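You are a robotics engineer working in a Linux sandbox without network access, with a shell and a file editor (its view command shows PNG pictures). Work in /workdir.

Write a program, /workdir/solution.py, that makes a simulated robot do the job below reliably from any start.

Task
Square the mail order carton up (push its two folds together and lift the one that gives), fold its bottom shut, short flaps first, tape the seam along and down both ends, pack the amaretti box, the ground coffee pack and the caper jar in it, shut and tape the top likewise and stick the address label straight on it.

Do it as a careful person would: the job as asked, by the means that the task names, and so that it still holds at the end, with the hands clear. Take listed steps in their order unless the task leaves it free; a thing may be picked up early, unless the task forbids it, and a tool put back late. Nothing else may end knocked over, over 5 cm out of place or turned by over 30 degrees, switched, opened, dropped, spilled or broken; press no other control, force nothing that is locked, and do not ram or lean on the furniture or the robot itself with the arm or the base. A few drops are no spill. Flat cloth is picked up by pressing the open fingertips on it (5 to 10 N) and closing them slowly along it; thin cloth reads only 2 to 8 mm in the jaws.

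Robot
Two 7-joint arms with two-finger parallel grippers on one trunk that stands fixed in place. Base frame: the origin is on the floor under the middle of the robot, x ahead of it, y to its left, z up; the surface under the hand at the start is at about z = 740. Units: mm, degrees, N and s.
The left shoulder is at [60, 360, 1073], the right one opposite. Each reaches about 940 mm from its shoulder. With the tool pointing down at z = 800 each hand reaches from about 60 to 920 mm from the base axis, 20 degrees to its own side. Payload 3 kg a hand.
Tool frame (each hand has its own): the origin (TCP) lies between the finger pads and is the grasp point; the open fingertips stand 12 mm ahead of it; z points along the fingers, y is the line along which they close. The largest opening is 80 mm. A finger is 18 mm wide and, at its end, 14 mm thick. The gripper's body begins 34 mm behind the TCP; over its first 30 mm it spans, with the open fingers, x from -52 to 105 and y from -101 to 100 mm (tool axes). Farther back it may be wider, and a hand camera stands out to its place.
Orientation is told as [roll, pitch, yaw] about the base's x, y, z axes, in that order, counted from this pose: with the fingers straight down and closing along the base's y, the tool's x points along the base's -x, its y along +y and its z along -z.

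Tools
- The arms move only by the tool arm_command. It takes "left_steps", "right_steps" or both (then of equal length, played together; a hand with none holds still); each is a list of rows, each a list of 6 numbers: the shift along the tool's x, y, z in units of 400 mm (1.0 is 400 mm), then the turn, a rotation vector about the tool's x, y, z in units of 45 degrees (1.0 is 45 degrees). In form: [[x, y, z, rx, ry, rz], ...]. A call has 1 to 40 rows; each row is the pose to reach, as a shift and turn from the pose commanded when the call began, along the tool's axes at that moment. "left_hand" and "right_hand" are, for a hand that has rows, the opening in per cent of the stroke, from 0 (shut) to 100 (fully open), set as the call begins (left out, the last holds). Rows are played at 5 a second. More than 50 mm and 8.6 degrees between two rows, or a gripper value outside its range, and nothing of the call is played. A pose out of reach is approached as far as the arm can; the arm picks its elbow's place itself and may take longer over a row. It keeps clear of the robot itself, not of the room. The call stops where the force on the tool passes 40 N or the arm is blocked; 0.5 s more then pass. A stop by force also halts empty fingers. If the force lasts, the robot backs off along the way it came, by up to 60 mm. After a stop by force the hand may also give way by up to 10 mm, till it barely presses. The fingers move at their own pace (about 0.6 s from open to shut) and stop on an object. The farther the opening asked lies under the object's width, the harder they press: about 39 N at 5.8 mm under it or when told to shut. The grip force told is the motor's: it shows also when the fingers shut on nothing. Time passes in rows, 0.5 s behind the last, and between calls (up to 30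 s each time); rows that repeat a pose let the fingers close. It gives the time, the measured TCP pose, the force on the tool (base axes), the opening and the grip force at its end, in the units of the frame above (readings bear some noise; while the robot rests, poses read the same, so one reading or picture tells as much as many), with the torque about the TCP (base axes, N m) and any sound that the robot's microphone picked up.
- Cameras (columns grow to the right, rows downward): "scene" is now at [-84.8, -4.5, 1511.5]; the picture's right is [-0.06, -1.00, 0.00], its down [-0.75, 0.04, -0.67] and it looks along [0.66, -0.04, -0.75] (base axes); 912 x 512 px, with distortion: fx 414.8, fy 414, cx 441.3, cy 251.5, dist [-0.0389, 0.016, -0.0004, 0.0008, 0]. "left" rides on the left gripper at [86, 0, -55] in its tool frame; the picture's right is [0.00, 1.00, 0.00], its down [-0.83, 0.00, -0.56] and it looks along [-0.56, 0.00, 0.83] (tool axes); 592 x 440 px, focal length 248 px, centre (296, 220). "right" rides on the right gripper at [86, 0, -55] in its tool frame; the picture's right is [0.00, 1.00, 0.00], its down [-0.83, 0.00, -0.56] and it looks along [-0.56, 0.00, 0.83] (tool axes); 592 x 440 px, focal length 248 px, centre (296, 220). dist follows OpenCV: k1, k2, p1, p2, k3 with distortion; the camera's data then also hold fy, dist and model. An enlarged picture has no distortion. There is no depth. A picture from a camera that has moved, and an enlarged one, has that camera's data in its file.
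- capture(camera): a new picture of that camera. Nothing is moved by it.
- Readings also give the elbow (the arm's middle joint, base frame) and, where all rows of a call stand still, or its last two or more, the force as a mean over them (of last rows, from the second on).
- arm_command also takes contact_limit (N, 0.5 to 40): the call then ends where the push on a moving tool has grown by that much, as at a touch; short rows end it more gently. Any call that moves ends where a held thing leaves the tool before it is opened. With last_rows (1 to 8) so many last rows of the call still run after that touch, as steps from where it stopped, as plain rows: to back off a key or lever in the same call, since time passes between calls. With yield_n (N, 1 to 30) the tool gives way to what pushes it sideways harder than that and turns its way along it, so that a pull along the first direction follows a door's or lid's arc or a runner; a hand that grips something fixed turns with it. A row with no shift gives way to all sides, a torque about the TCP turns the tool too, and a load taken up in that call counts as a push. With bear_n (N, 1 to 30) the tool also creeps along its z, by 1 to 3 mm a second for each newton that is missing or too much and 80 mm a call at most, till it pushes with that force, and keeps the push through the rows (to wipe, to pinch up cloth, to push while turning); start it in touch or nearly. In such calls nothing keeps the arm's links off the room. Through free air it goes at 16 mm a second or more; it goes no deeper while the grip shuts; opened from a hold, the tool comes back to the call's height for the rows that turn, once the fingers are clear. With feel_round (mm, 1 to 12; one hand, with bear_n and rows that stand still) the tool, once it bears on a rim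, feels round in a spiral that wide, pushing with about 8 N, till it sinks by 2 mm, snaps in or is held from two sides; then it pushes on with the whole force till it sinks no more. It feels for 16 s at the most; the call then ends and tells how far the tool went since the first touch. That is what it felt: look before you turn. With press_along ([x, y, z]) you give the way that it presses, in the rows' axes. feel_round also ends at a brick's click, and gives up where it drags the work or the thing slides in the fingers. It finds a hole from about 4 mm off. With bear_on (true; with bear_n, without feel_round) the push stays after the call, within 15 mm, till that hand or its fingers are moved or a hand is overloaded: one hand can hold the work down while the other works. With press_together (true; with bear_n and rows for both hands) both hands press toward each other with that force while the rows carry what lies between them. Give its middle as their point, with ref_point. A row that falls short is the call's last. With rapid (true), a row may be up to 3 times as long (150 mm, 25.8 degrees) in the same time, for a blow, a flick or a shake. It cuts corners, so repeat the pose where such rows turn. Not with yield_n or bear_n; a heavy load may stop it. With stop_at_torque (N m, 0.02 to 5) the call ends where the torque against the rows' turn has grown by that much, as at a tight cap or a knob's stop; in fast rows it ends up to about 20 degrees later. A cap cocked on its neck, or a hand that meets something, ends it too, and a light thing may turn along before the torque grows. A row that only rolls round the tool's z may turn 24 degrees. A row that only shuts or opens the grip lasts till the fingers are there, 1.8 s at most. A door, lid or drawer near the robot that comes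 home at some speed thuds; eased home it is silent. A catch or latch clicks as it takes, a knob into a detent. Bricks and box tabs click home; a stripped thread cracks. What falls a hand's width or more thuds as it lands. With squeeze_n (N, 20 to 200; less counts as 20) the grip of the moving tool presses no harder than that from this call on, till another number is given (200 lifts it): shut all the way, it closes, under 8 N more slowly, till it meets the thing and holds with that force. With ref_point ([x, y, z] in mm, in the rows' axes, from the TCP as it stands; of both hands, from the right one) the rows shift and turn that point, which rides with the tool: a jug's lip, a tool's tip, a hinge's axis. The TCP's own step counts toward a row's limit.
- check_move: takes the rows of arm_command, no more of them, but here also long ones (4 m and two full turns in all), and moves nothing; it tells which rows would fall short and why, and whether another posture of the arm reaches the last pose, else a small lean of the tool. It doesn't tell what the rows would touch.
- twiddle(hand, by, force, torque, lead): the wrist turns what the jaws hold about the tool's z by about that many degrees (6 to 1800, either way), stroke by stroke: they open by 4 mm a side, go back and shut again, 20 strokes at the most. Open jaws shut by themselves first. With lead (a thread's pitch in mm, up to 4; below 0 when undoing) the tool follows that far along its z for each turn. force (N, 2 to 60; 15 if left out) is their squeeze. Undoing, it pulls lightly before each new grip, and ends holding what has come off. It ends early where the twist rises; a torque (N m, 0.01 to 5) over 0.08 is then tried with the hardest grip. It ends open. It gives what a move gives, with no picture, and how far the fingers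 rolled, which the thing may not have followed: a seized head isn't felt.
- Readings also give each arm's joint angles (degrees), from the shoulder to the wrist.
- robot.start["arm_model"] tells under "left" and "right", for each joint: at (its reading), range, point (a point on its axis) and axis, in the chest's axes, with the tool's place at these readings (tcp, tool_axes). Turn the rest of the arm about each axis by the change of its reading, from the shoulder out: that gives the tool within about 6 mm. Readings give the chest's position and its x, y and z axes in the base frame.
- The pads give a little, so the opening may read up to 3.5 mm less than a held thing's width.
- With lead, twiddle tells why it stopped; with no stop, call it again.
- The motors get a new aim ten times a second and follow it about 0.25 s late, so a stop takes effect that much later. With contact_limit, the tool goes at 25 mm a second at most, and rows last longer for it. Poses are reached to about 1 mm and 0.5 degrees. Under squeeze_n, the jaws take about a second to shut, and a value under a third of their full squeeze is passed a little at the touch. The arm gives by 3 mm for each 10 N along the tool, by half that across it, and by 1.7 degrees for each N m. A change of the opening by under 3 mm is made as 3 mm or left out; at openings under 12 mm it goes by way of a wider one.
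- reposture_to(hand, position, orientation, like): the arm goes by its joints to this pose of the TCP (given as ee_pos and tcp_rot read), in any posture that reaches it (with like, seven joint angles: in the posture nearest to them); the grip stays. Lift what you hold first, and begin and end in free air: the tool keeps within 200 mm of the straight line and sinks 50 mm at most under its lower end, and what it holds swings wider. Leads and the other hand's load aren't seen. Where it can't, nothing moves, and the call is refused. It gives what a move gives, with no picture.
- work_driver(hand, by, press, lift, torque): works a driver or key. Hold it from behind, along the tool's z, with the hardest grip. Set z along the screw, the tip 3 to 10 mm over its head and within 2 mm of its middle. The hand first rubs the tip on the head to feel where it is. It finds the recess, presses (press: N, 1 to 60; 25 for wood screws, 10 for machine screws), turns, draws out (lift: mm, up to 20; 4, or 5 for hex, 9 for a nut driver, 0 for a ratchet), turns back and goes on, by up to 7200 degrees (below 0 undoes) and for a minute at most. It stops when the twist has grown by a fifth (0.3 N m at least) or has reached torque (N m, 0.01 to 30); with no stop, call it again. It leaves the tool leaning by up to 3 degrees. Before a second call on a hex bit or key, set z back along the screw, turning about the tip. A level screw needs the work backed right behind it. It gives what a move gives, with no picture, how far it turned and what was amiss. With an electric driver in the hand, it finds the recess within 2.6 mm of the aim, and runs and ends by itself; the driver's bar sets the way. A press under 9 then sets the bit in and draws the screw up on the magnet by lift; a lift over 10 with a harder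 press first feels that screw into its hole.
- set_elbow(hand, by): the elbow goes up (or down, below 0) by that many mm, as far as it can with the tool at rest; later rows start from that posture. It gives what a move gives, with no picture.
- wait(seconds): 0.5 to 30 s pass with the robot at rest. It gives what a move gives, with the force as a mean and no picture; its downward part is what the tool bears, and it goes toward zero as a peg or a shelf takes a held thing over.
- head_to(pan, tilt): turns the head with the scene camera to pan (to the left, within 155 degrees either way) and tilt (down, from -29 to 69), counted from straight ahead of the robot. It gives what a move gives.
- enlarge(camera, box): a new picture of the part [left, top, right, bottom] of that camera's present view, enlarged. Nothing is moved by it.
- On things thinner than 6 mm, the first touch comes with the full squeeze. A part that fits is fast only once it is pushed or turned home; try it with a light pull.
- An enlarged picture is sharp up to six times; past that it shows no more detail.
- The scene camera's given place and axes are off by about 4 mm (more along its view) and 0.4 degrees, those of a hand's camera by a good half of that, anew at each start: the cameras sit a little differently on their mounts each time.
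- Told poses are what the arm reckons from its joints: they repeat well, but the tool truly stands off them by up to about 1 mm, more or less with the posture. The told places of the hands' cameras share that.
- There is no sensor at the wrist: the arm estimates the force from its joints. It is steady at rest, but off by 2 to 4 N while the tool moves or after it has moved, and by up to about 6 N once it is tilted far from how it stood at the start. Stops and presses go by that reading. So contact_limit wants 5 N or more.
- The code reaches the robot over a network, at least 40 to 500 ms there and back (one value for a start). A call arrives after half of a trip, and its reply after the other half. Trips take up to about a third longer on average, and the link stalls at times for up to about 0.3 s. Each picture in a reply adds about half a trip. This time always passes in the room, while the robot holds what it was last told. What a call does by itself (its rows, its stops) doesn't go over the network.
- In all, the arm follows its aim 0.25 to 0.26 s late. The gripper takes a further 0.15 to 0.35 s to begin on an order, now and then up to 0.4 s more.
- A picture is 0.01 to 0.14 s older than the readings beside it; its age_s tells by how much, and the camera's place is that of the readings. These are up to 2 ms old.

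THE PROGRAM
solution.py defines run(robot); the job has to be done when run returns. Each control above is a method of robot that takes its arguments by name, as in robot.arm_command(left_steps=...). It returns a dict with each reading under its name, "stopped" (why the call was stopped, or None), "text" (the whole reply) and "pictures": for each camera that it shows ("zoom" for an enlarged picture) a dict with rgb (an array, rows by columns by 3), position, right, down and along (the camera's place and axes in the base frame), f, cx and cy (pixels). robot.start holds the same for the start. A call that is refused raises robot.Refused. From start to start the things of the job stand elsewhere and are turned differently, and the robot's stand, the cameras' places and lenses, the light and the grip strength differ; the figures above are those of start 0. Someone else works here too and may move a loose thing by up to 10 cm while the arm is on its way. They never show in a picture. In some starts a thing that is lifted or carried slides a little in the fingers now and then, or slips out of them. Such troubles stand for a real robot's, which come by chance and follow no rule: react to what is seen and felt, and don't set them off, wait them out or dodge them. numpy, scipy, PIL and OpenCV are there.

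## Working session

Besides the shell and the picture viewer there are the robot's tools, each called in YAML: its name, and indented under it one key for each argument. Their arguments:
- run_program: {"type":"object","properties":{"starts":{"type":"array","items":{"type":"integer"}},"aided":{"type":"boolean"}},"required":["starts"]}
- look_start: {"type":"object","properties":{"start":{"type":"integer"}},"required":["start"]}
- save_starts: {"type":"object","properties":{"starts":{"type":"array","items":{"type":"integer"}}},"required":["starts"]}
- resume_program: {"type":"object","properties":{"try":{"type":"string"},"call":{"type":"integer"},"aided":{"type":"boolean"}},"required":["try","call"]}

Start 0 reads:
clock: 0.0
left_ee_pos: [641.9, 182.6, 1000.6]
left_tcp_rot: [0.0, -0.1, 0.1]
left_ft_force: [0.0, 0.0, 0.0]
left_ft_torque: [0.0, 0.0, 0.0]
left_opening: 80.1
left_finger_force: 0.0
left_joint angles: [12.5, 14.3, 4.7, 110.5, -1.5, 55.1, 18.0]
left_elbow: [212.1, 319.1, 1358.8]
right_ee_pos: [599.3, -305.4, 1088.2]
right_tcp_rot: [0.0, 0.0, 0.0]
right_ft_force: [0.0, 0.0, 0.0]
right_ft_torque: [0.0, 0.0, 0.0]
right_opening: 80.1
right_finger_force: 0.0
right_joint angles: [4.5, -1.7, 1.2, 118.0, 0.0, 63.7, 5.7]
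right_elbow: [133.0, -352.2, 1391.0]
chest position: [0.0, 0.1, 1072.8]
chest axes: [[1.0, 0.0004, 0.0], [-0.0004, 1.0, 0.0], [0.0, 0.0, 1.0]]
head pan, tilt: [-3.3, 48.3]
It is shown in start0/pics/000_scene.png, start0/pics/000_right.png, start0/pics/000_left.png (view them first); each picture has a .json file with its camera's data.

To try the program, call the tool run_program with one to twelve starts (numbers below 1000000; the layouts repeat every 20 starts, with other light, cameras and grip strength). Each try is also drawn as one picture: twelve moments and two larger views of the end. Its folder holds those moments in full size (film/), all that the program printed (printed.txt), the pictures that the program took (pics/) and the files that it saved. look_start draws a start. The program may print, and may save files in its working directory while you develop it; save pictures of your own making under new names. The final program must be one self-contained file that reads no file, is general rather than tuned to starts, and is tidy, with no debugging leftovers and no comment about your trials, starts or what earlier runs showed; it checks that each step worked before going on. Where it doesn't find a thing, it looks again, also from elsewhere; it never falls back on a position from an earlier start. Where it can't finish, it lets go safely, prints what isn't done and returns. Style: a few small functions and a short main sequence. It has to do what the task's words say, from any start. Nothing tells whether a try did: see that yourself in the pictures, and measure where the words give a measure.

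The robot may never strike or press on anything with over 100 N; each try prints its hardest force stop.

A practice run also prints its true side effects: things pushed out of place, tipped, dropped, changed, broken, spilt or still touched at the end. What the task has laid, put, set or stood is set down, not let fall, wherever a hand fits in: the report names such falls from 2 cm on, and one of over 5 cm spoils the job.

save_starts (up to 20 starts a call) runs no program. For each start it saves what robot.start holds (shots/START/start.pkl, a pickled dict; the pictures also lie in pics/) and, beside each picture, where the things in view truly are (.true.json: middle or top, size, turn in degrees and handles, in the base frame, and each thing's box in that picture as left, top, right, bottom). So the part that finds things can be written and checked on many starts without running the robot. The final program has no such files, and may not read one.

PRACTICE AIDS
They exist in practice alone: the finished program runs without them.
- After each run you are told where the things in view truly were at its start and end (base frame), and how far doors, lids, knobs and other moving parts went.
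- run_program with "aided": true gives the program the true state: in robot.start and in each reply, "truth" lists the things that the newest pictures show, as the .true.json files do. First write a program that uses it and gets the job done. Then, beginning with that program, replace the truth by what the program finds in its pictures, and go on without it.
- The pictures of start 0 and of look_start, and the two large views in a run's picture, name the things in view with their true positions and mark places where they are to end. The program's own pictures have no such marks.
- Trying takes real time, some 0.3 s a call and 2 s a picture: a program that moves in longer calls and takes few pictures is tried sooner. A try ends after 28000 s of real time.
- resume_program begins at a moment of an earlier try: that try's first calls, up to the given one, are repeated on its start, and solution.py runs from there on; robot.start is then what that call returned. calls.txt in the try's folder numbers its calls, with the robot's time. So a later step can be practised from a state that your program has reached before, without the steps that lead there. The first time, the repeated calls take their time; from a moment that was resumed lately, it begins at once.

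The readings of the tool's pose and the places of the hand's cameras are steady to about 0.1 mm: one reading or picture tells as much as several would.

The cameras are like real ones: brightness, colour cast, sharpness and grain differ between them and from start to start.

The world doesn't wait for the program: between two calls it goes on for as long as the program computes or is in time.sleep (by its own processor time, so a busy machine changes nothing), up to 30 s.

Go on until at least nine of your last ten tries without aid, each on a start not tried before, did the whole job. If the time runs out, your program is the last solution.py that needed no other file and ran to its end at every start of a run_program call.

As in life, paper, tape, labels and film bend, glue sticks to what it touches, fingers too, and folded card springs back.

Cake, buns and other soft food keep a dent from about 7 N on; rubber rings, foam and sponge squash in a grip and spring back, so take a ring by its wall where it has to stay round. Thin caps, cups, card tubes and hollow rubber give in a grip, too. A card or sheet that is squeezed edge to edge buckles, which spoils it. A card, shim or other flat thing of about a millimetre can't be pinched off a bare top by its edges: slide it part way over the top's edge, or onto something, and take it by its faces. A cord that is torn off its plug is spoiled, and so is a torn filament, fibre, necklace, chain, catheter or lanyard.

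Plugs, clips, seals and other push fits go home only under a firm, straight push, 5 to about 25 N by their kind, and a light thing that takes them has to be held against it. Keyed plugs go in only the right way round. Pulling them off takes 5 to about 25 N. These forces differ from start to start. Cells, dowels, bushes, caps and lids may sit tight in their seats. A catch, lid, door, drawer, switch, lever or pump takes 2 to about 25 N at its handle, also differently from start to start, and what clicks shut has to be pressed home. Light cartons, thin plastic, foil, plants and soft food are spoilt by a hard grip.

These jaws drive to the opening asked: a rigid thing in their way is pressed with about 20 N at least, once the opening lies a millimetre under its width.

```bash
cd /workdir; ls -laR . | head -50; cat start0/pics/*.json; nproc; free -g; python3 -V; pip list 2>/dev/null
```

```text
.:
total 16
drwxr-xr-x  4 agent agent 4096 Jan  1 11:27 .
drwxr-xr-x 22 root  root  4096 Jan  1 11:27 ..
drwxr-xr-x  2 agent agent 4096 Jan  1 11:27 pics
drwxr-xr-x  3 agent agent 4096 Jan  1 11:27 start0

./pics:
total 8
drwxr-xr-x 2 agent agent 4096 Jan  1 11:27 .
drwxr-xr-x 4 agent agent 4096 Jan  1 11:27 ..

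./start0:
total 12
drwxr-xr-x 3 agent agent 4096 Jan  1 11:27 .
drwxr-xr-x 4 agent agent 4096 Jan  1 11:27 ..
drwxr-xr-x 2 agent agent 4096 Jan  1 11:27 pics

./start0/pics:
total 1408
drwxr-xr-x 2 agent agent   4096 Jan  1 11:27 .
drwxr-xr-x 3 agent agent   4096 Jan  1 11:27 ..
-rw-r--r-- 1 agent agent    192 Jan  1  1970 000_left.json
-rw-r--r-- 1 agent agent 378690 Jan  1  1970 000_left.png
-rw-r--r-- 1 agent agent    195 Jan  1  1970 000_right.json
-rw-r--r-- 1 agent agent 363557 Jan  1  1970 000_right.png
-rw-r--r-- 1 agent agent    274 Jan  1  1970 000_scene.json
-rw-r--r-- 1 agent agent 674919 Jan  1  1970 000_scene.png
{"position": [555.7, 181.4, 1055.7], "right": [-0.0016, 1.0, 0.001], "down": [0.8266, 0.0007, 0.5628], "along": [0.5628, 0.0018, -0.8266], "f": 247.6, "cx": 296.0, "cy": 220.0, "age_s": 0.114}{"position": [513.6, -304.8, 1143.1], "right": [-0.0003, 1.0, 0.0009], "down": [0.8274, -0.0003, 0.5617], "along": [0.5617, 0.0009, -0.8274], "f": 247.6, "cx": 296.0, "cy": 220.0, "age_s": 0.123}{"position": [-84.8, -4.5, 1511.5], "right": [-0.0567, -0.9984, 0.0], "down": [-0.7453, 0.0424, -0.6653], "along": [0.6643, -0.0378, -0.7465], "f": 414.8, "cx": 441.3, "cy": 251.5, "fy": 414.0, "dist": [-0.0389, 0.016, -0.0004, 0.0008, 0], "model": "radial", "age_s": 0.126}2
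               total        used        free      shared  buff/cache   available
Mem:               3           0           3           0           0           3
Swap:              0           0           0
Python 3.13.15
```

View /workdir/start0/pics/000_scene.png

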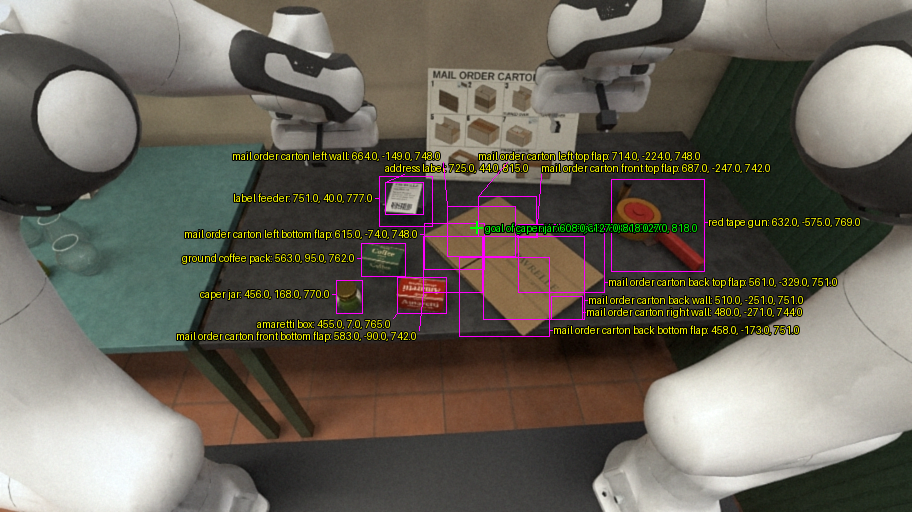

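View /workdir/start0/pics/000_right.png

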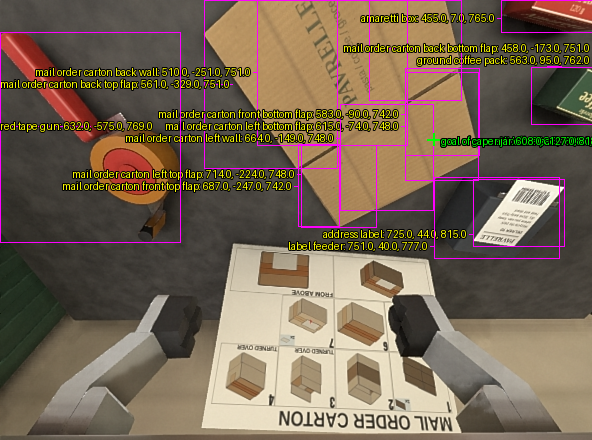

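View /workdir/start0/pics/000_left.png

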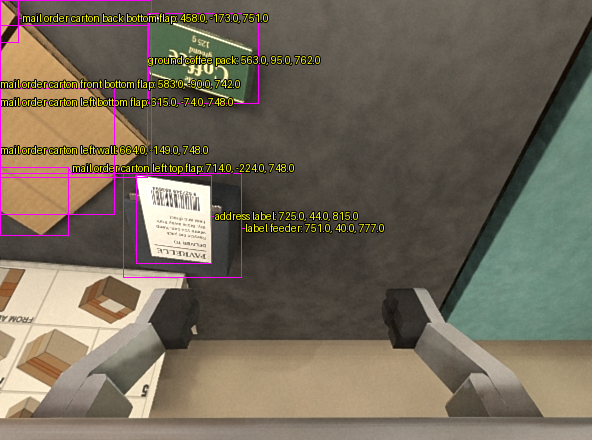

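save_starts:
  starts: [0,1,2,3,4,5,6,7,8,9,10,11,12,13,14,15,16,17,18,19]

```text
shots/0: start.pkl, pics/000_scene.true.json, pics/000_right.true.json, pics/000_left.true.json
shots/1: start.pkl, pics/000_scene.true.json, pics/000_right.true.json, pics/000_left.true.json
shots/2: start.pkl, pics/000_scene.true.json, pics/000_right.true.json, pics/000_left.true.json
shots/3: start.pkl, pics/000_scene.true.json, pics/000_right.true.json, pics/000_left.true.json
shots/4: start.pkl, pics/000_scene.true.json, pics/000_right.true.json, pics/000_left.true.json
shots/5: start.pkl, pics/000_scene.true.json, pics/000_right.true.json, pics/000_left.true.json
shots/6: start.pkl, pics/000_scene.true.json, pics/000_right.true.json, pics/000_left.true.json
shots/7: start.pkl, pics/000_scene.true.json, pics/000_right.true.json, pics/000_left.true.json
shots/8: start.pkl, pics/000_scene.true.json, pics/000_right.true.json, pics/000_left.true.json
shots/9: start.pkl, pics/000_scene.true.json, pics/000_right.true.json, pics/000_left.true.json
shots/10: start.pkl, pics/000_scene.true.json, pics/000_right.true.json, pics/000_left.true.json
shots/11: start.pkl, pics/000_scene.true.json, pics/000_right.true.json, pics/000_left.true.json
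shots/12: start.pkl, pics/000_scene.true.json, pics/000_right.true.json, pics/000_left.true.json
shots/13: start.pkl, pics/000_scene.true.json, pics/000_right.true.json, pics/000_left.true.json
shots/14: start.pkl, pics/000_scene.true.json, pics/000_right.true.json, pics/000_left.true.json
shots/15: start.pkl, pics/000_scene.true.json, pics/000_right.true.json, pics/000_left.true.json
shots/16: start.pkl, pics/000_scene.true.json, pics/000_right.true.json, pics/000_left.true.json
shots/17: start.pkl, pics/000_scene.true.json, pics/000_right.true.json, pics/000_left.true.json
shots/18: start.pkl, pics/000_scene.true.json, pics/000_right.true.json, pics/000_left.true.json
shots/19: start.pkl, pics/000_scene.true.json, pics/000_right.true.json, pics/000_left.true.json
```

```bash
cd /workdir; cat shots/0/pics/000_scene.true.json | python3 -m json.tool --compact | sed 's/},{/},\n{/g'; python3 -c "
import pickle
d=pickle.load(open('shots/0/start.pkl','rb'))
for k,v in d.items():
    if k=='pictures':
        for c,p in v.items(): print(c,{a:(b if a!='rgb' else b.shape) for a,b in p.items()})
    else: print(k,v)
"; python3 -c "import numpy,scipy,cv2,PIL;print(numpy.__version__,scipy.__version__,cv2.__version__,PIL.__version__)"; python3 -c "import matplotlib"; python3 -c "import mujoco"; python3 -c "import torch"; which gcc g++
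```

```text
{"time_s":0.0,"things":[{"name":"amaretti box","centre":[455.0,7.0,765.0],"size":[100.0,52.0,50.0],"yaw":80.0,"tilt":0,"foot_top_z":[740.0,790.0],"box":[397,277,446,313]},
{"name":"mail order carton inside","top":[608.0,-127.0,818.0],"size":[208.0,138.0],"yaw":-147.0},
{"name":"ground coffee pack","centre":[563.0,95.0,762.0],"size":[90.0,48.0,45.0],"yaw":-106.0,"tilt":0,"foot_top_z":[740.0,785.0],"box":[361,243,405,276]},
{"name":"caper jar","centre":[456.0,168.0,770.0],"size":[52.0,52.0,60.0],"yaw":99.0,"tilt":0,"foot_top_z":[740.0,800.0],"box":[336,280,362,313]},
{"name":"address label","centre":[725.0,44.0,815.0],"size":[76.0,114.0,0.0],"yaw":-100.0,"tilt":0,"foot_top_z":[814.0,816.0],"box":[385,182,423,214]},
{"name":"label feeder","centre":[751.0,40.0,777.0],"size":[120.0,118.0,75.0],"yaw":-100.0,"tilt":0,"foot_top_z":[740.0,815.0],"box":[379,176,432,226]},
{"name":"mail order carton back top flap","centre":[561.0,-329.0,751.0],"handles":[[578.0,-354.0,751.0]],"moves":"turns","axis":[0.83,0.55,0.0],"pivot":[540.0,-298.0,751.0],"now":0.0,"shut_open":[90.0,0.0],"box":[518,224,604,292]},
{"name":"mail order carton back wall","centre":[510.0,-251.0,751.0],"moves":"turns","axis":[-0.55,0.83,0.0],"pivot":[418.0,-312.0,749.0],"now":178.0,"shut_open":[90.0,0.0],"box":[483,236,584,319]},
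{"name":"mail order carton left bottom flap","centre":[615.0,-74.0,748.0],"handles":[[578.0,-63.0,749.0]],"moves":"turns","axis":[-0.83,-0.55,0.03],"pivot":[636.0,-106.0,748.0],"now":0.0,"shut_open":[90.0,0.0],"box":[424,223,484,269]},
{"name":"mail order carton front top flap","centre":[687.0,-247.0,742.0],"handles":[[703.0,-272.0,742.0]],"moves":"turns","axis":[-0.83,-0.55,0.0],"pivot":[666.0,-215.0,742.0],"now":0.0,"shut_open":[90.0,0.0],"box":[517,225,537,237]},
{"name":"mail order carton right wall","centre":[480.0,-271.0,744.0],"moves":"turns","axis":[-0.55,0.83,0.0],"pivot":[543.0,-229.0,743.0],"now":2.0,"shut_open":[90.0,0.0],"box":[551,296,582,319]},
{"name":"mail order carton left top flap","centre":[714.0,-224.0,748.0],"handles":[[730.0,-249.0,748.0]],"moves":"turns","axis":[0.83,0.55,-0.03],"pivot":[693.0,-193.0,748.0],"now":0.0,"shut_open":[90.0,0.0],"box":[478,196,536,236]},
{"name":"mail order carton left wall","centre":[664.0,-149.0,748.0],"moves":"turns","axis":[-0.55,0.83,0.0],"pivot":[602.0,-191.0,749.0],"now":2.0,"shut_open":[90.0,0.0],"box":[447,206,515,256]},
{"name":"mail order carton front bottom flap","centre":[583.0,-90.0,742.0],"handles":[[597.0,-46.0,742.0]],"moves":"turns","axis":[0.83,0.55,0.0],"pivot":[604.0,-122.0,742.0],"now":0.0,"shut_open":[90.0,0.0],"box":[423,236,482,292]},
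{"name":"mail order carton back bottom flap","centre":[458.0,-173.0,751.0],"handles":[[412.0,-168.0,751.0]],"moves":"turns","axis":[-0.83,-0.55,0.0],"pivot":[479.0,-205.0,751.0],"now":0.0,"shut_open":[90.0,0.0],"box":[459,257,549,336]},
{"name":"red tape gun","centre":[632.0,-575.0,769.0],"size":[307.0,125.0,58.0],"yaw":22.0,"tilt":0,"foot_top_z":[740.0,798.0],"handles":[[551.0,-625.0,769.0]],"box":[611,179,704,271]}]}
stopped None
text clock: 0.0
left_ee_pos: [641.9, 182.6, 1000.6]
left_tcp_rot: [0.0, -0.1, 0.1]
left_ft_force: [0.0, 0.0, 0.0]
left_ft_torque: [0.0, 0.0, 0.0]
left_opening: 80.1
left_finger_force: 0.0
left_joint angles: [12.5, 14.3, 4.7, 110.5, -1.5, 55.1, 18.0]
left_elbow: [212.1, 319.1, 1358.8]
right_ee_pos: [599.3, -305.4, 1088.2]
right_tcp_rot: [0.0, 0.0, 0.0]
right_ft_force: [0.0, 0.0, 0.0]
right_ft_torque: [0.0, 0.0, 0.0]
right_opening: 80.1
right_finger_force: 0.0
right_joint angles: [4.5, -1.7, 1.2, 118.0, 0.0, 63.7, 5.7]
right_elbow: [133.0, -352.2, 1391.0]
chest position: [0.0, 0.1, 1072.8]
chest axes: [[1.0, 0.0004, 0.0], [-0.0004, 1.0, 0.0], [0.0, 0.0, 1.0]]
head pan, tilt: [-3.3, 48.3]
clock 0.0
left_ee_pos [641.9, 182.6, 1000.6]
left_tcp_rot [0.0, -0.1, 0.1]
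left_ft_force [0.0, 0.0, 0.0]
left_ft_torque [0.0, 0.0, 0.0]
left_opening 80.1
left_finger_force 0.0
left_joint angles [12.5, 14.3, 4.7, 110.5, -1.5, 55.1, 18.0]
left_elbow [212.1, 319.1, 1358.8]
right_ee_pos [599.3, -305.4, 1088.2]
right_tcp_rot [0.0, 0.0, 0.0]
right_ft_force [0.0, 0.0, 0.0]
right_ft_torque [0.0, 0.0, 0.0]
right_opening 80.1
right_finger_force 0.0
right_joint angles [4.5, -1.7, 1.2, 118.0, 0.0, 63.7, 5.7]
right_elbow [133.0, -352.2, 1391.0]
chest position [0.0, 0.1, 1072.8]
chest axes [[1.0, 0.0004, 0.0], [-0.0004, 1.0, 0.0], [0.0, 0.0, 1.0]]
head pan, tilt [-3.3, 48.3]
scene {'position': array([ -84.8,   -4.5, 1511.5]), 'right': array([-0.0567, -0.9984,  0.    ]), 'down': array([-0.7453,  0.0424, -0.6653]), 'along': array([ 0.6643, -0.0378, -0.7465]), 'f': 414.8, 'cx': 441.3, 'cy': 251.5, 'fy': 414.0, 'dist': array([-0.0389,  0.016 , -0.0004,  0.0008,  0.    ]), 'model': 'radial', 'age_s': 0.126, 'rgb': (512, 912, 3)}
right {'position': array([ 513.6, -304.8, 1143.1]), 'right': array([-3.e-04,  1.e+00,  9.e-04]), 'down': array([ 8.274e-01, -3.000e-04,  5.617e-01]), 'along': array([ 0.5617,  0.0009, -0.8274]), 'f': 247.6, 'cx': 296.0, 'cy': 220.0, 'age_s': 0.123, 'rgb': (440, 592, 3)}
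left {'position': array([ 555.7,  181.4, 1055.7]), 'right': array([-0.0016,  1.    ,  0.001 ]), 'down': array([8.266e-01, 7.000e-04, 5.628e-01]), 'along': array([ 0.5628,  0.0018, -0.8266]), 'f': 247.6, 'cx': 296.0, 'cy': 220.0, 'age_s': 0.114, 'rgb': (440, 592, 3)}
arm_model {'left': {'at': [12.51, 14.3, 4.75, 110.55, -1.46, 55.14, 18.02], 'range': [[-164.0, 164.0], [-99.0, 99.0], [-164.0, 164.0], [6.0, 174.0], [-164.0, 164.0], [-33.0, 179.0], [-209.0, 119.0]], 'point': [[60.0, 360.0, 0.0], [60.0, 360.0, 0.0], [136.2, 343.1, 306.2], [212.5, 319.2, 285.9], [558.0, 209.6, 134.5], [558.0, 209.6, 134.5], [641.8, 182.5, 27.6]], 'axis': [[0.0, 0.0, -1.0], [0.2166, 0.9763, 0.0], [-0.2411, 0.0535, -0.969], [0.2942, 0.9555, -0.0204], [-0.7814, 0.2528, 0.5706], [0.3082, 0.9513, 0.0005], [-0.0013, -0.0001, 1.0]], 'slides': [False, False, False, False, False, False, False], 'tcp': [641.9, 182.5, -72.4], 'tool_axes': [[-1.0, -0.0012, -0.0013], [-0.0012, 1.0, 0.0001], [0.0013, 0.0001, -1.0]]}, 'right': {'at': [4.54, -1.69, 1.21, 117.97, 0.04, 63.73, 5.74], 'range': [[-164.0, 164.0], [-99.0, 99.0], [-164.0, 164.0], [6.0, 174.0], [-164.0, 164.0], [-33.0, 179.0], [-209.0, 119.0]], 'point': [[60.0, -360.0, 0.0], [60.0, -360.0, 0.0], [50.7, -360.7, 315.9], [132.8, -352.5, 318.3], [511.7, -314.4, 222.2], [511.7, -314.4, 222.2], [599.2, -305.6, 115.2]], 'axis': [[0.0, 0.0, 1.0], [-0.0791, 0.9969, 0.0], [-0.0294, -0.0023, 0.9996], [-0.1001, 0.995, -0.0006], [0.8921, 0.0895, -0.4428], [-0.0998, 0.995, 0.0], [-0.0003, 0.0, -1.0]], 'slides': [False, False, False, False, False, False, False], 'tcp': [599.2, -305.6, 15.2], 'tool_axes': [[-1.0, 0.0002, 0.0003], [0.0002, 1.0, 0.0], [-0.0003, 0.0, -1.0]]}}
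2.3.5 1.16.1 4.12.0 12.3.0Traceback (most recent call last):
  File "<string>", line 1, in <module>
    import matplotlib
ModuleNotFoundError: No module named 'matplotlib'
Traceback (most recent call last):
  File "<string>", line 1, in <module>
    import torch
ModuleNotFoundError: No module named 'torch'
which: no gcc in (/usr/local/sbin:/usr/local/bin:/usr/sbin:/usr/bin:/sbin:/bin)
which: no g++ in (/usr/local/sbin:/usr/local/bin:/usr/sbin:/usr/bin:/sbin:/bin)
```

```bash
cd /workdir; mkdir -p v; python3 -c "
from PIL import Image
for k in range(0,20,10):
  W=Image.new('RGB',(3*600,4*330))
  for i in range(10):
    im=Image.open(f'shots/{k+i}/pics/000_scene.png').crop((180,50,780,380))
    W.paste(im,((i%3)*600,(i//3)*330))
  W.save(f'v/all{k}.png')
"
```

```text
(no output)
```

View /workdir/v/all0.png

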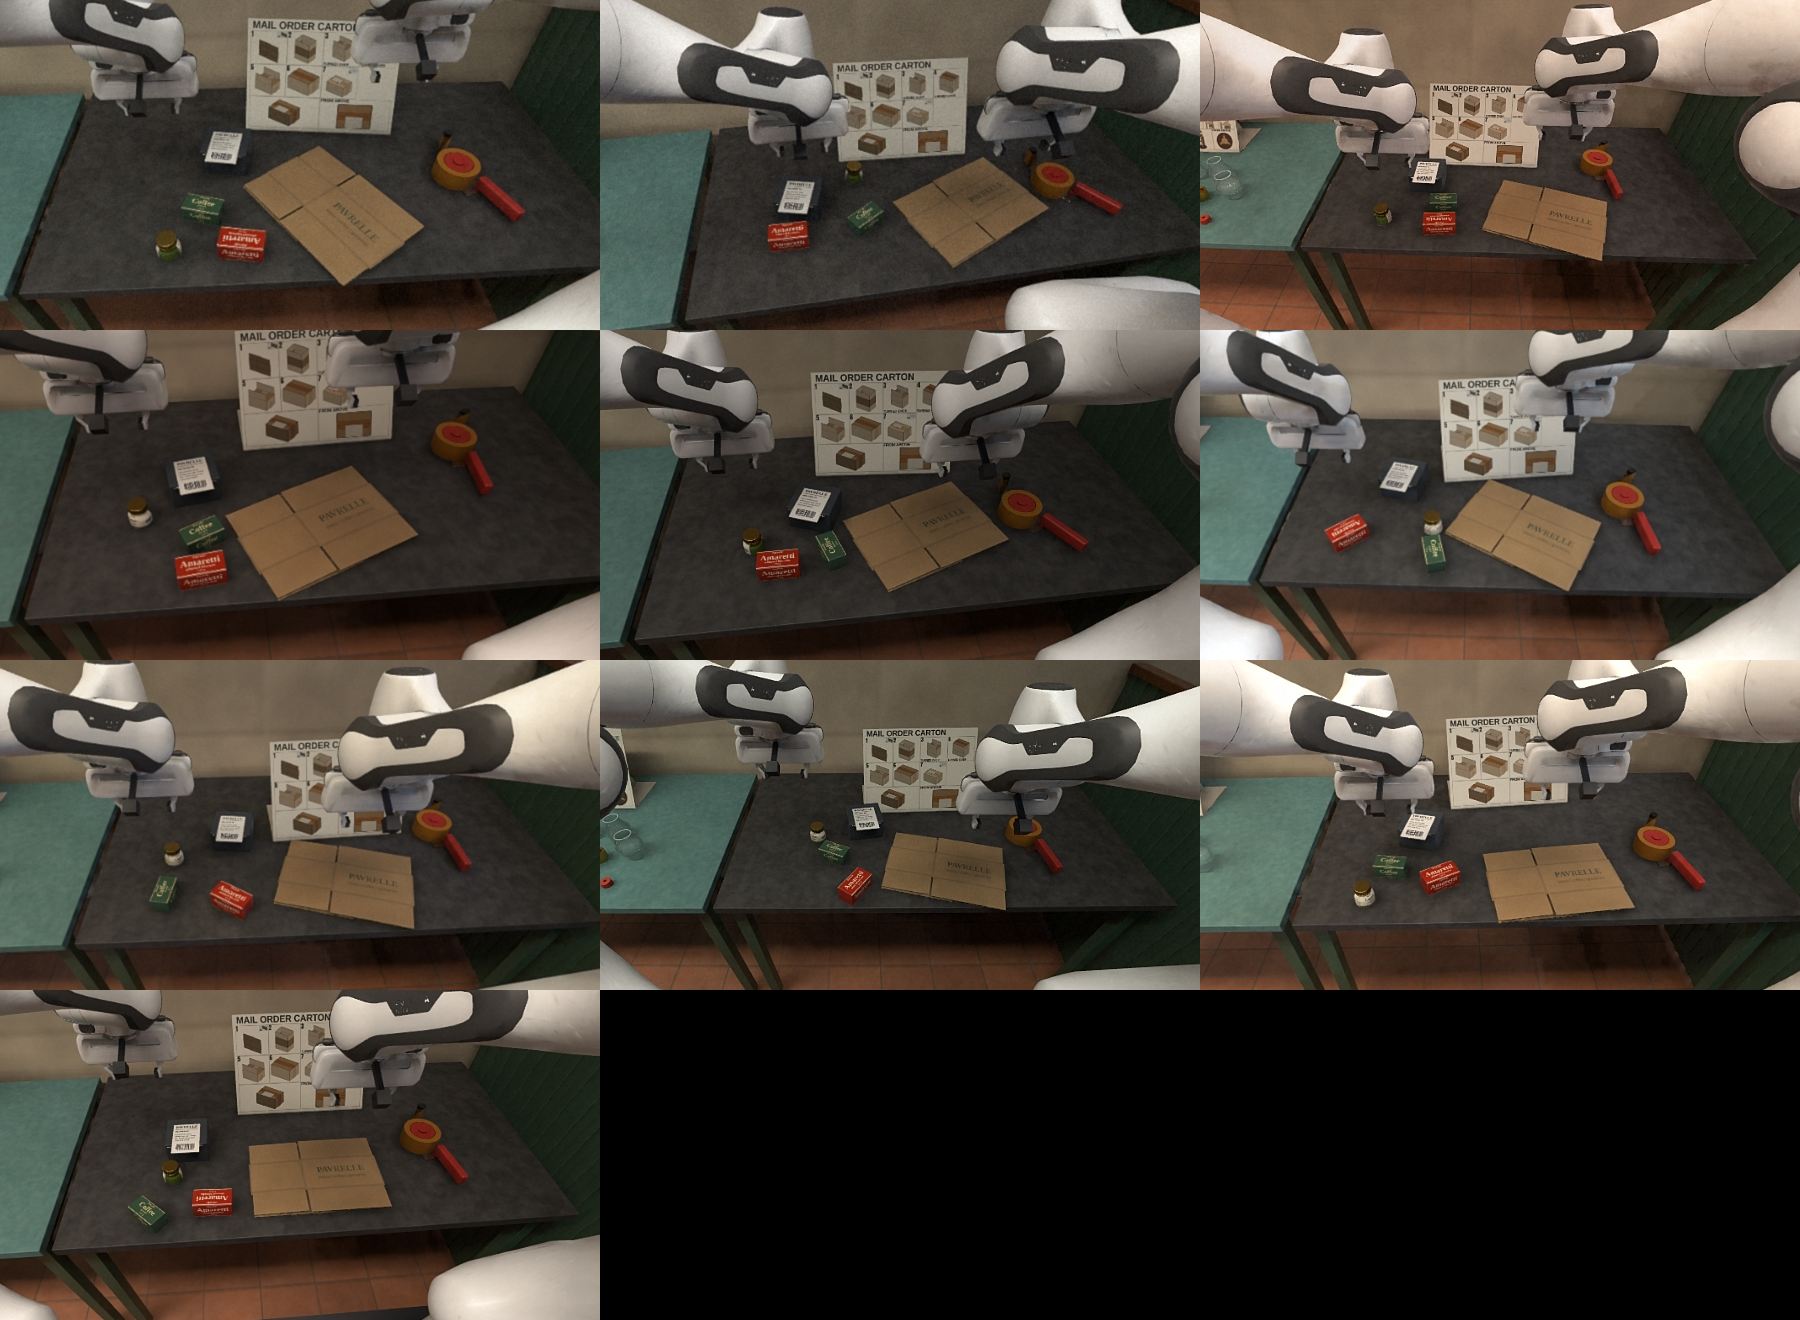

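View /workdir/v/all10.png

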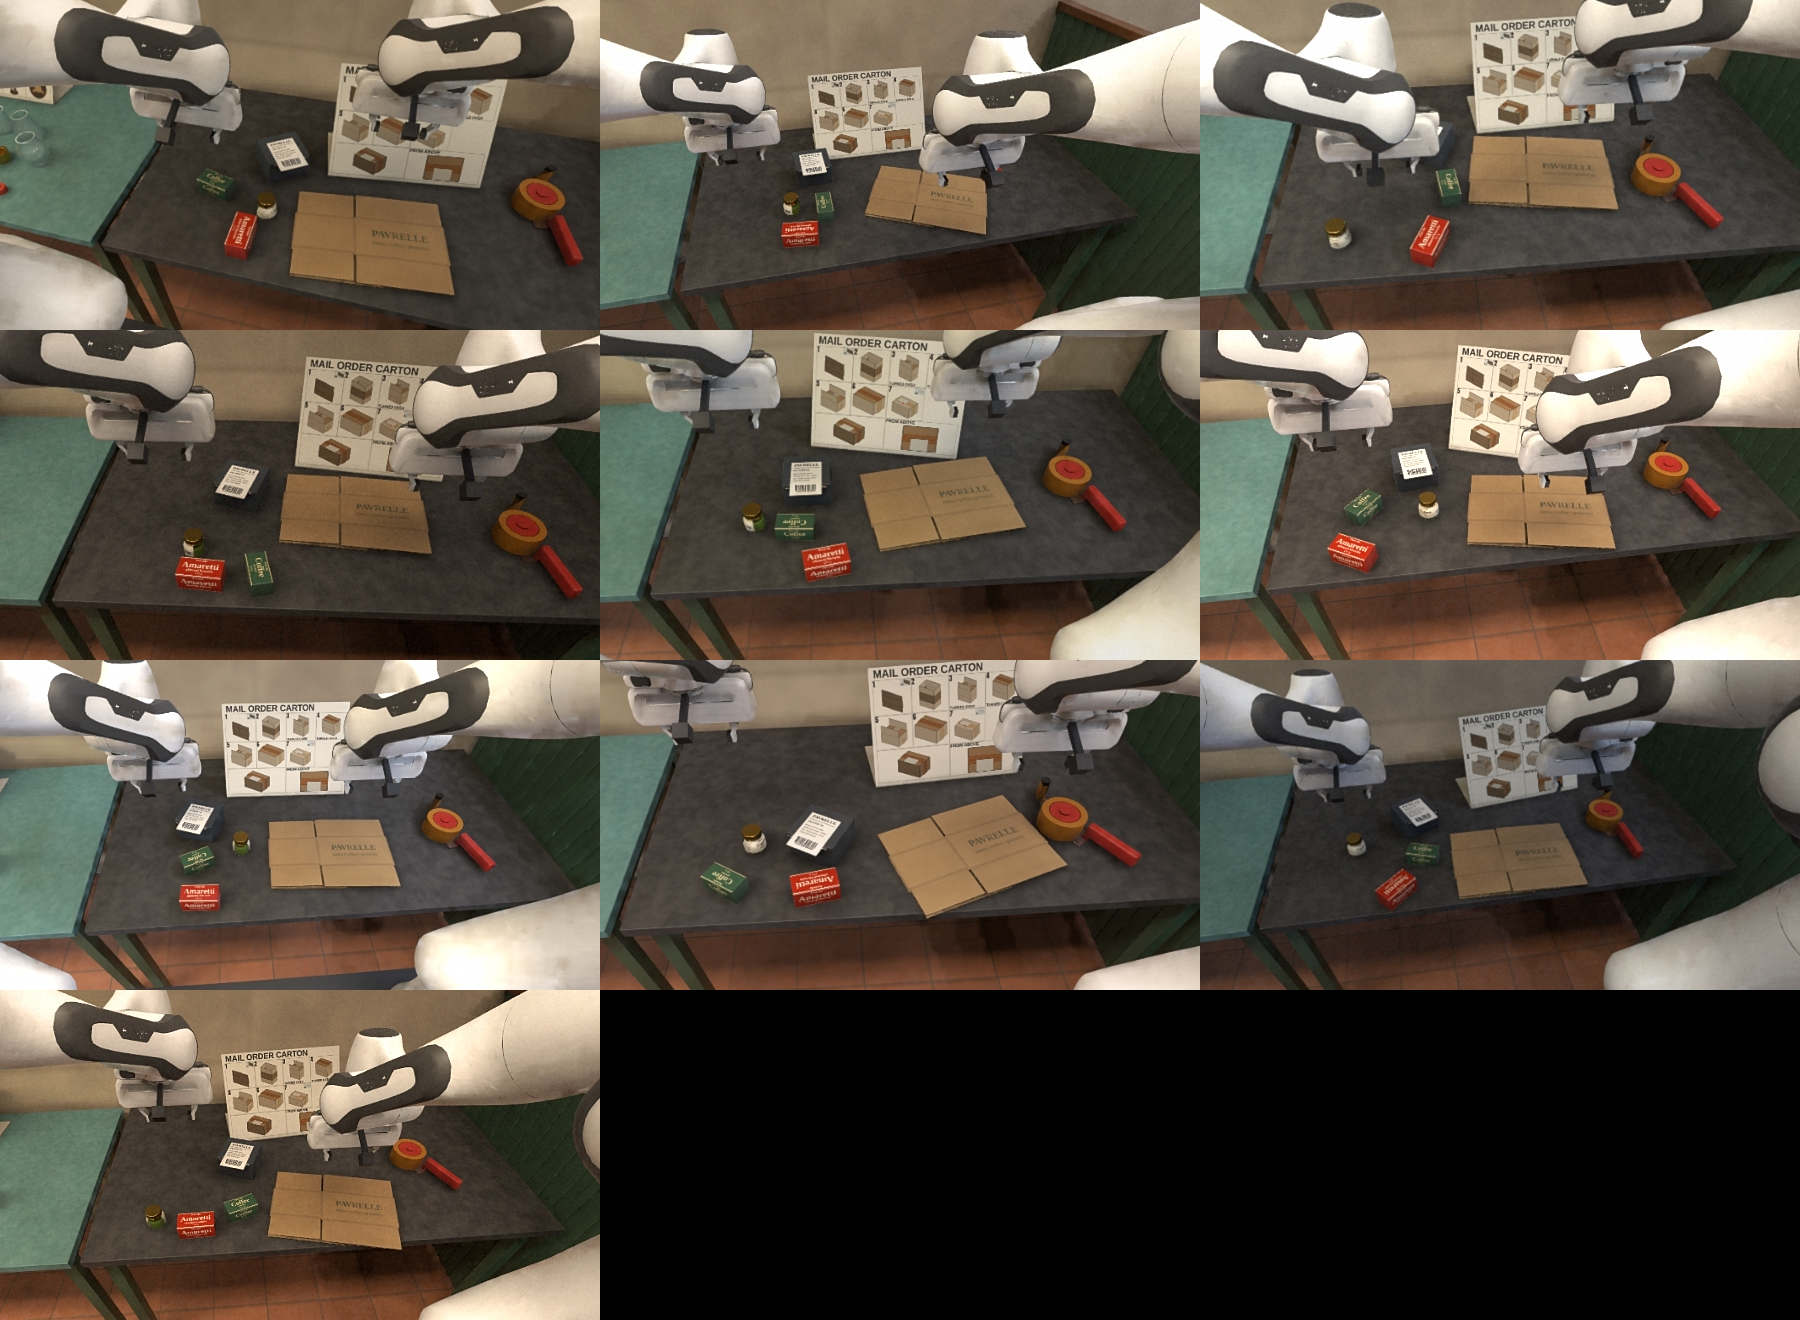

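```bash
cd /workdir; cat > tab.py <<'E'
import json,glob,pickle,numpy as np
for s in range(20):
    T={}
    for f in glob.glob(f'shots/{s}/pics/*.true.json'):
        for t in json.load(open(f))['things']: T[t['name']]=t
    def c(n):
        t=T.get(n)
        if not t: return '   -   '
        return '%4d %4d %4d'%(t['centre'][0],t['centre'][1],t['yaw'])
    i=T['mail order carton inside']
    print(s,'in',i['top'],i['size'],i['yaw'],'|am',c('amaretti box'),'|co',c('ground coffee pack'),'|jar',c('caper jar'),'|fd',c('label feeder'),'|gun',c('red tape gun'))
for s in (0,1,2,3,7,12):
    T={}
    for f in glob.glob(f'shots/{s}/pics/*.true.json'):
        for t in json.load(open(f))['things']: T[t['name']]=t
    print(s,[(n,t['size'],t.get('foot_top_z')) for n,t in T.items() if 'size' in t])
E
python3 tab.py
```

```text
0 in [608.0, -127.0, 818.0] [208.0, 138.0] -147.0 |am  455    7   80 |co  563   95 -106 |jar  456  168   99 |fd  751   40 -100 |gun  632 -575   22
1 in [476.0, -384.0, 818.0] [208.0, 138.0] -67.0 |am  505   84  -91 |co  533 -123  -57 |jar  715 -117   78 |fd  622   48 -104 |gun    -   
2 in [650.0, -157.0, 818.0] [208.0, 138.0] -109.0 |am  608  103   94 |co  705   99  -86 |jar  637  291   78 |fd  829  165  -92 |gun    -   
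3 in [485.0, -152.0, 818.0] [208.0, 138.0] -67.0 |am  442   70  -83 |co  538   68  -64 |jar  614  214 -123 |fd  708   90  -79 |gun    -   
4 in [540.0, -214.0, 818.0] [208.0, 138.0] -71.0 |am  522  114  -90 |co  555  -15   18 |jar  601  180  131 |fd  699   19 -112 |gun  611 -570   28
5 in [558.0, -71.0, 818.0] [208.0, 138.0] -120.0 |am  514  325  129 |co  455   86 -166 |jar  554   96  -23 |fd  718  197 -103 |gun    -   
6 in [570.0, -200.0, 818.0] [208.0, 138.0] -107.0 |am  522   37 -124 |co  553  217  -10 |jar  698  210  -43 |fd  781   36  -96 |gun    -   
7 in [596.0, -191.0, 818.0] [208.0, 138.0] -105.0 |am  533   12  -36 |co  675   82 -115 |jar  771  145 -119 |fd  816  -17  -81 |gun    -   
8 in [607.0, -203.0, 818.0] [208.0, 138.0] -85.0 |am  659   48  -64 |co  708  192  -97 |jar  599  250  -39 |fd  855  110 -104 |gun    -   
9 in [510.0, -135.0, 818.0] [208.0, 138.0] -90.0 |am  468   77   88 |co  444  243 -133 |jar  576  191  104 |fd  691  150  -90 |gun    -   
10 in [441.0, -37.0, 818.0] [208.0, 138.0] -84.0 |am  415  194  180 |co  561  309 -104 |jar  517  158  -14 |fd  694  154  -57 |gun    -   
11 in [721.0, -324.0, 818.0] [208.0, 138.0] -116.0 |am  632    7   84 |co  734  -74   -1 |jar  759   24  147 |fd  922  -58  -88 |gun    -   
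12 in [678.0, -208.0, 818.0] [208.0, 138.0] -99.0 |am  489    8  -25 |co  653  -42 -174 |jar  524  216   -8 |fd  816    7 -113 |gun  615 -594   17
13 in [684.0, -132.0, 818.0] [208.0, 138.0] -95.0 |am  487  154  -95 |co  496   27 -168 |jar  575  182  153 |fd  776   84 -107 |gun  608 -618    9
14 in [552.0, -178.0, 818.0] [208.0, 138.0] -82.0 |am  418   40  -80 |co  526  114   87 |jar  555  215  151 |fd  664   88  -90 |gun    -   
15 in [601.0, -221.0, 818.0] [208.0, 138.0] -101.0 |am  532  176 -118 |co  687  156  -42 |jar  663  -14 -112 |fd  813   14  -83 |gun    -   
16 in [491.0, -181.0, 818.0] [208.0, 138.0] -94.0 |am  386  125  -93 |co  515  138  112 |jar  569    9   91 |fd  665  135 -110 |gun  565 -654   14
17 in [518.0, -243.0, 818.0] [208.0, 138.0] -71.0 |am  486   65  100 |co  514  263   57 |jar  637  212  -33 |fd  625   51 -120 |gun  628 -569   32
18 in [563.0, -208.0, 818.0] [208.0, 138.0] -92.0 |am  526   67  131 |co  649  -14 -108 |jar  718  186  -45 |fd  813   -2  -65 |gun  696 -632    0
19 in [523.0, -200.0, 818.0] [208.0, 138.0] -103.0 |am  503  119  -88 |co  558   -7  -70 |jar  537  237   99 |fd  758  -13 -110 |gun    -   
0 [('amaretti box', [100.0, 52.0, 50.0], [740.0, 790.0]), ('mail order carton inside', [208.0, 138.0], None), ('ground coffee pack', [90.0, 48.0, 45.0], [740.0, 785.0]), ('caper jar', [52.0, 52.0, 60.0], [740.0, 800.0]), ('address label', [76.0, 114.0, 0.0], [814.0, 816.0]), ('label feeder', [120.0, 118.0, 75.0], [740.0, 815.0]), ('red tape gun', [307.0, 125.0, 58.0], [740.0, 798.0])]
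1 [('mail order carton', [220.0, 111.0, 4.0], [740.0, 743.0]), ('amaretti box', [100.0, 52.0, 50.0], [740.0, 790.0]), ('mail order carton inside', [208.0, 138.0], None), ('ground coffee pack', [90.0, 48.0, 45.0], [740.0, 785.0]), ('caper jar', [52.0, 52.0, 60.0], [740.0, 800.0]), ('address label', [76.0, 114.0, 0.0], [814.0, 816.0]), ('label feeder', [120.0, 118.0, 75.0], [740.0, 815.0])]
2 [('mail order carton', [220.0, 111.0, 4.0], [740.0, 743.0]), ('amaretti box', [100.0, 52.0, 50.0], [740.0, 790.0]), ('mail order carton inside', [208.0, 138.0], None), ('ground coffee pack', [90.0, 48.0, 45.0], [740.0, 785.0]), ('caper jar', [52.0, 52.0, 60.0], [740.0, 800.0]), ('address label', [76.0, 114.0, 0.0], [814.0, 816.0]), ('label feeder', [120.0, 118.0, 75.0], [740.0, 815.0])]
3 [('mail order carton', [220.0, 111.0, 4.0], [740.0, 743.0]), ('amaretti box', [100.0, 52.0, 50.0], [740.0, 790.0]), ('mail order carton inside', [208.0, 138.0], None), ('ground coffee pack', [90.0, 48.0, 45.0], [740.0, 785.0]), ('caper jar', [52.0, 52.0, 60.0], [740.0, 800.0]), ('address label', [76.0, 114.0, 0.0], [814.0, 816.0]), ('label feeder', [120.0, 118.0, 75.0], [740.0, 815.0])]
7 [('mail order carton', [220.0, 111.0, 4.0], [740.0, 743.0]), ('amaretti box', [100.0, 52.0, 50.0], [740.0, 790.0]), ('mail order carton inside', [208.0, 138.0], None), ('ground coffee pack', [90.0, 48.0, 45.0], [740.0, 785.0]), ('caper jar', [52.0, 52.0, 60.0], [740.0, 800.0]), ('address label', [76.0, 114.0, 0.0], [814.0, 816.0]), ('label feeder', [120.0, 118.0, 75.0], [740.0, 815.0])]
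12 [('mail order carton', [220.0, 111.0, 4.0], [740.0, 743.0]), ('amaretti box', [100.0, 52.0, 50.0], [740.0, 790.0]), ('mail order carton inside', [208.0, 138.0], None), ('ground coffee pack', [90.0, 48.0, 45.0], [740.0, 785.0]), ('caper jar', [52.0, 52.0, 60.0], [740.0, 800.0]), ('address label', [76.0, 114.0, 0.0], [814.0, 816.0]), ('label feeder', [120.0, 118.0, 75.0], [740.0, 815.0]), ('red tape gun', [307.0, 125.0, 58.0], [740.0, 798.0])]
```

```bash
cd /workdir; cat > lib0.py <<'E'
import numpy as np, cv2, time
from scipy.spatial.transform import Rotation as Rot
R0=np.diag([-1.,1,-1])
def V(*a): return np.array(a,float)
def unit(v): v=np.asarray(v,float); return v/np.linalg.norm(v)
def rpy(r,p,y): return Rot.from_euler('xyz',[r,p,y],degrees=True).as_matrix()@R0
def rot(axis,deg): return Rot.from_rotvec(unit(axis)*np.radians(deg)).as_matrix()
def frame(z,y):
    z=unit(z); y=np.asarray(y,float); y=unit(y-z*(y@z)); return np.c_[np.cross(y,z),y,z]
class Bot:
    def __init__(s,robot):
        s.r=robot; s.last=robot.start; s.cmd={}
        for h in ('left','right'): s.cmd[h]=s.pose(h)
    def pose(s,h): return V(*s.last[h+'_ee_pos']), rpy(*s.last[h+'_tcp_rot'])
    def rows(s,h,poses):
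        p0,Ra=s.cmd[h]
        return [list(map(float,np.r_[Ra.T@(p-p0)/400,Rot.from_matrix(Ra.T@R).as_rotvec(degrees=True)/45])) for p,R in poses]
    def go(s,h,p=None,R=None,step=45,ang=8,**kw):
        p0,Ra=s.cmd[h]
        p=p0 if p is None else V(*p); R=Ra if R is None else R
        rv=Rot.from_matrix(R@Ra.T).as_rotvec()
        n=int(max(1,np.ceil(np.linalg.norm(p-p0)/step),np.ceil(np.degrees(np.linalg.norm(rv))/ang)))
        P=[(p0+(p-p0)*k/n,Rot.from_rotvec(rv*k/n).as_matrix()@Ra) for k in range(1,n+1)]
        for i in range(0,n,40):
            s.last=s.r.arm_command(**{h+'_steps':s.rows(h,P[i:i+40])},**kw)
            s.cmd[h]=P[i:i+40][-1]
            if s.last['stopped']:
                s.cmd[h]=s.pose(h); print('STOP',s.last['stopped']); break
        return s.last
def proj(c,P):
    d=np.asarray(P,float)-c['position']; z=d@c['along']
    return np.stack([c['cx']+c['f']*(d@c['right'])/z,c['cy']+c['f']*(d@c['down'])/z],-1)
E
cat lib0.py - > solution.py <<'E'
def run(robot):
    import os
    print(os.getcwd(), os.listdir('.'))
    b=Bot(robot)
    T={t['name']:t for t in robot.start['truth']}
    r=b.go('right',(450,-500,1100)); print(r['text']); print(r.keys(), r['pictures'].keys())
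    r=b.go('left',(450,400,1100))
    r=robot.enlarge(camera='scene',box=[410,60,590,190]); print(r['text'])
    r=robot.enlarge(camera='scene',box=[590,170,730,280])
    r=robot.enlarge(camera='scene',box=[360,160,460,240])
    # card close up
    b.go('right',(700,-200,1000),rpy(0,-30,0))
    robot.capture(camera='right')
    robot.enlarge(camera='right',box=[150,0,450,220])
    b.go('right',(600,-580,930),rpy(0,0,0))
    robot.capture(camera='right')
    r=b.go('right',(630,-580,900),rpy(0,20,0))
    robot.capture(camera='right')
    r=b.go('right',(630,-520,900),rpy(-30,0,0))
    robot.capture(camera='right')
    print(r['text'])
    r=b.go('left',(700,100,920),rpy(0,0,0))
    robot.capture(camera='left')
    r=b.go('left',(720,130,860),rpy(0,0,-90))
    robot.capture(camera='left')
    print(r['text'])
E
```

```text
(no output)
```

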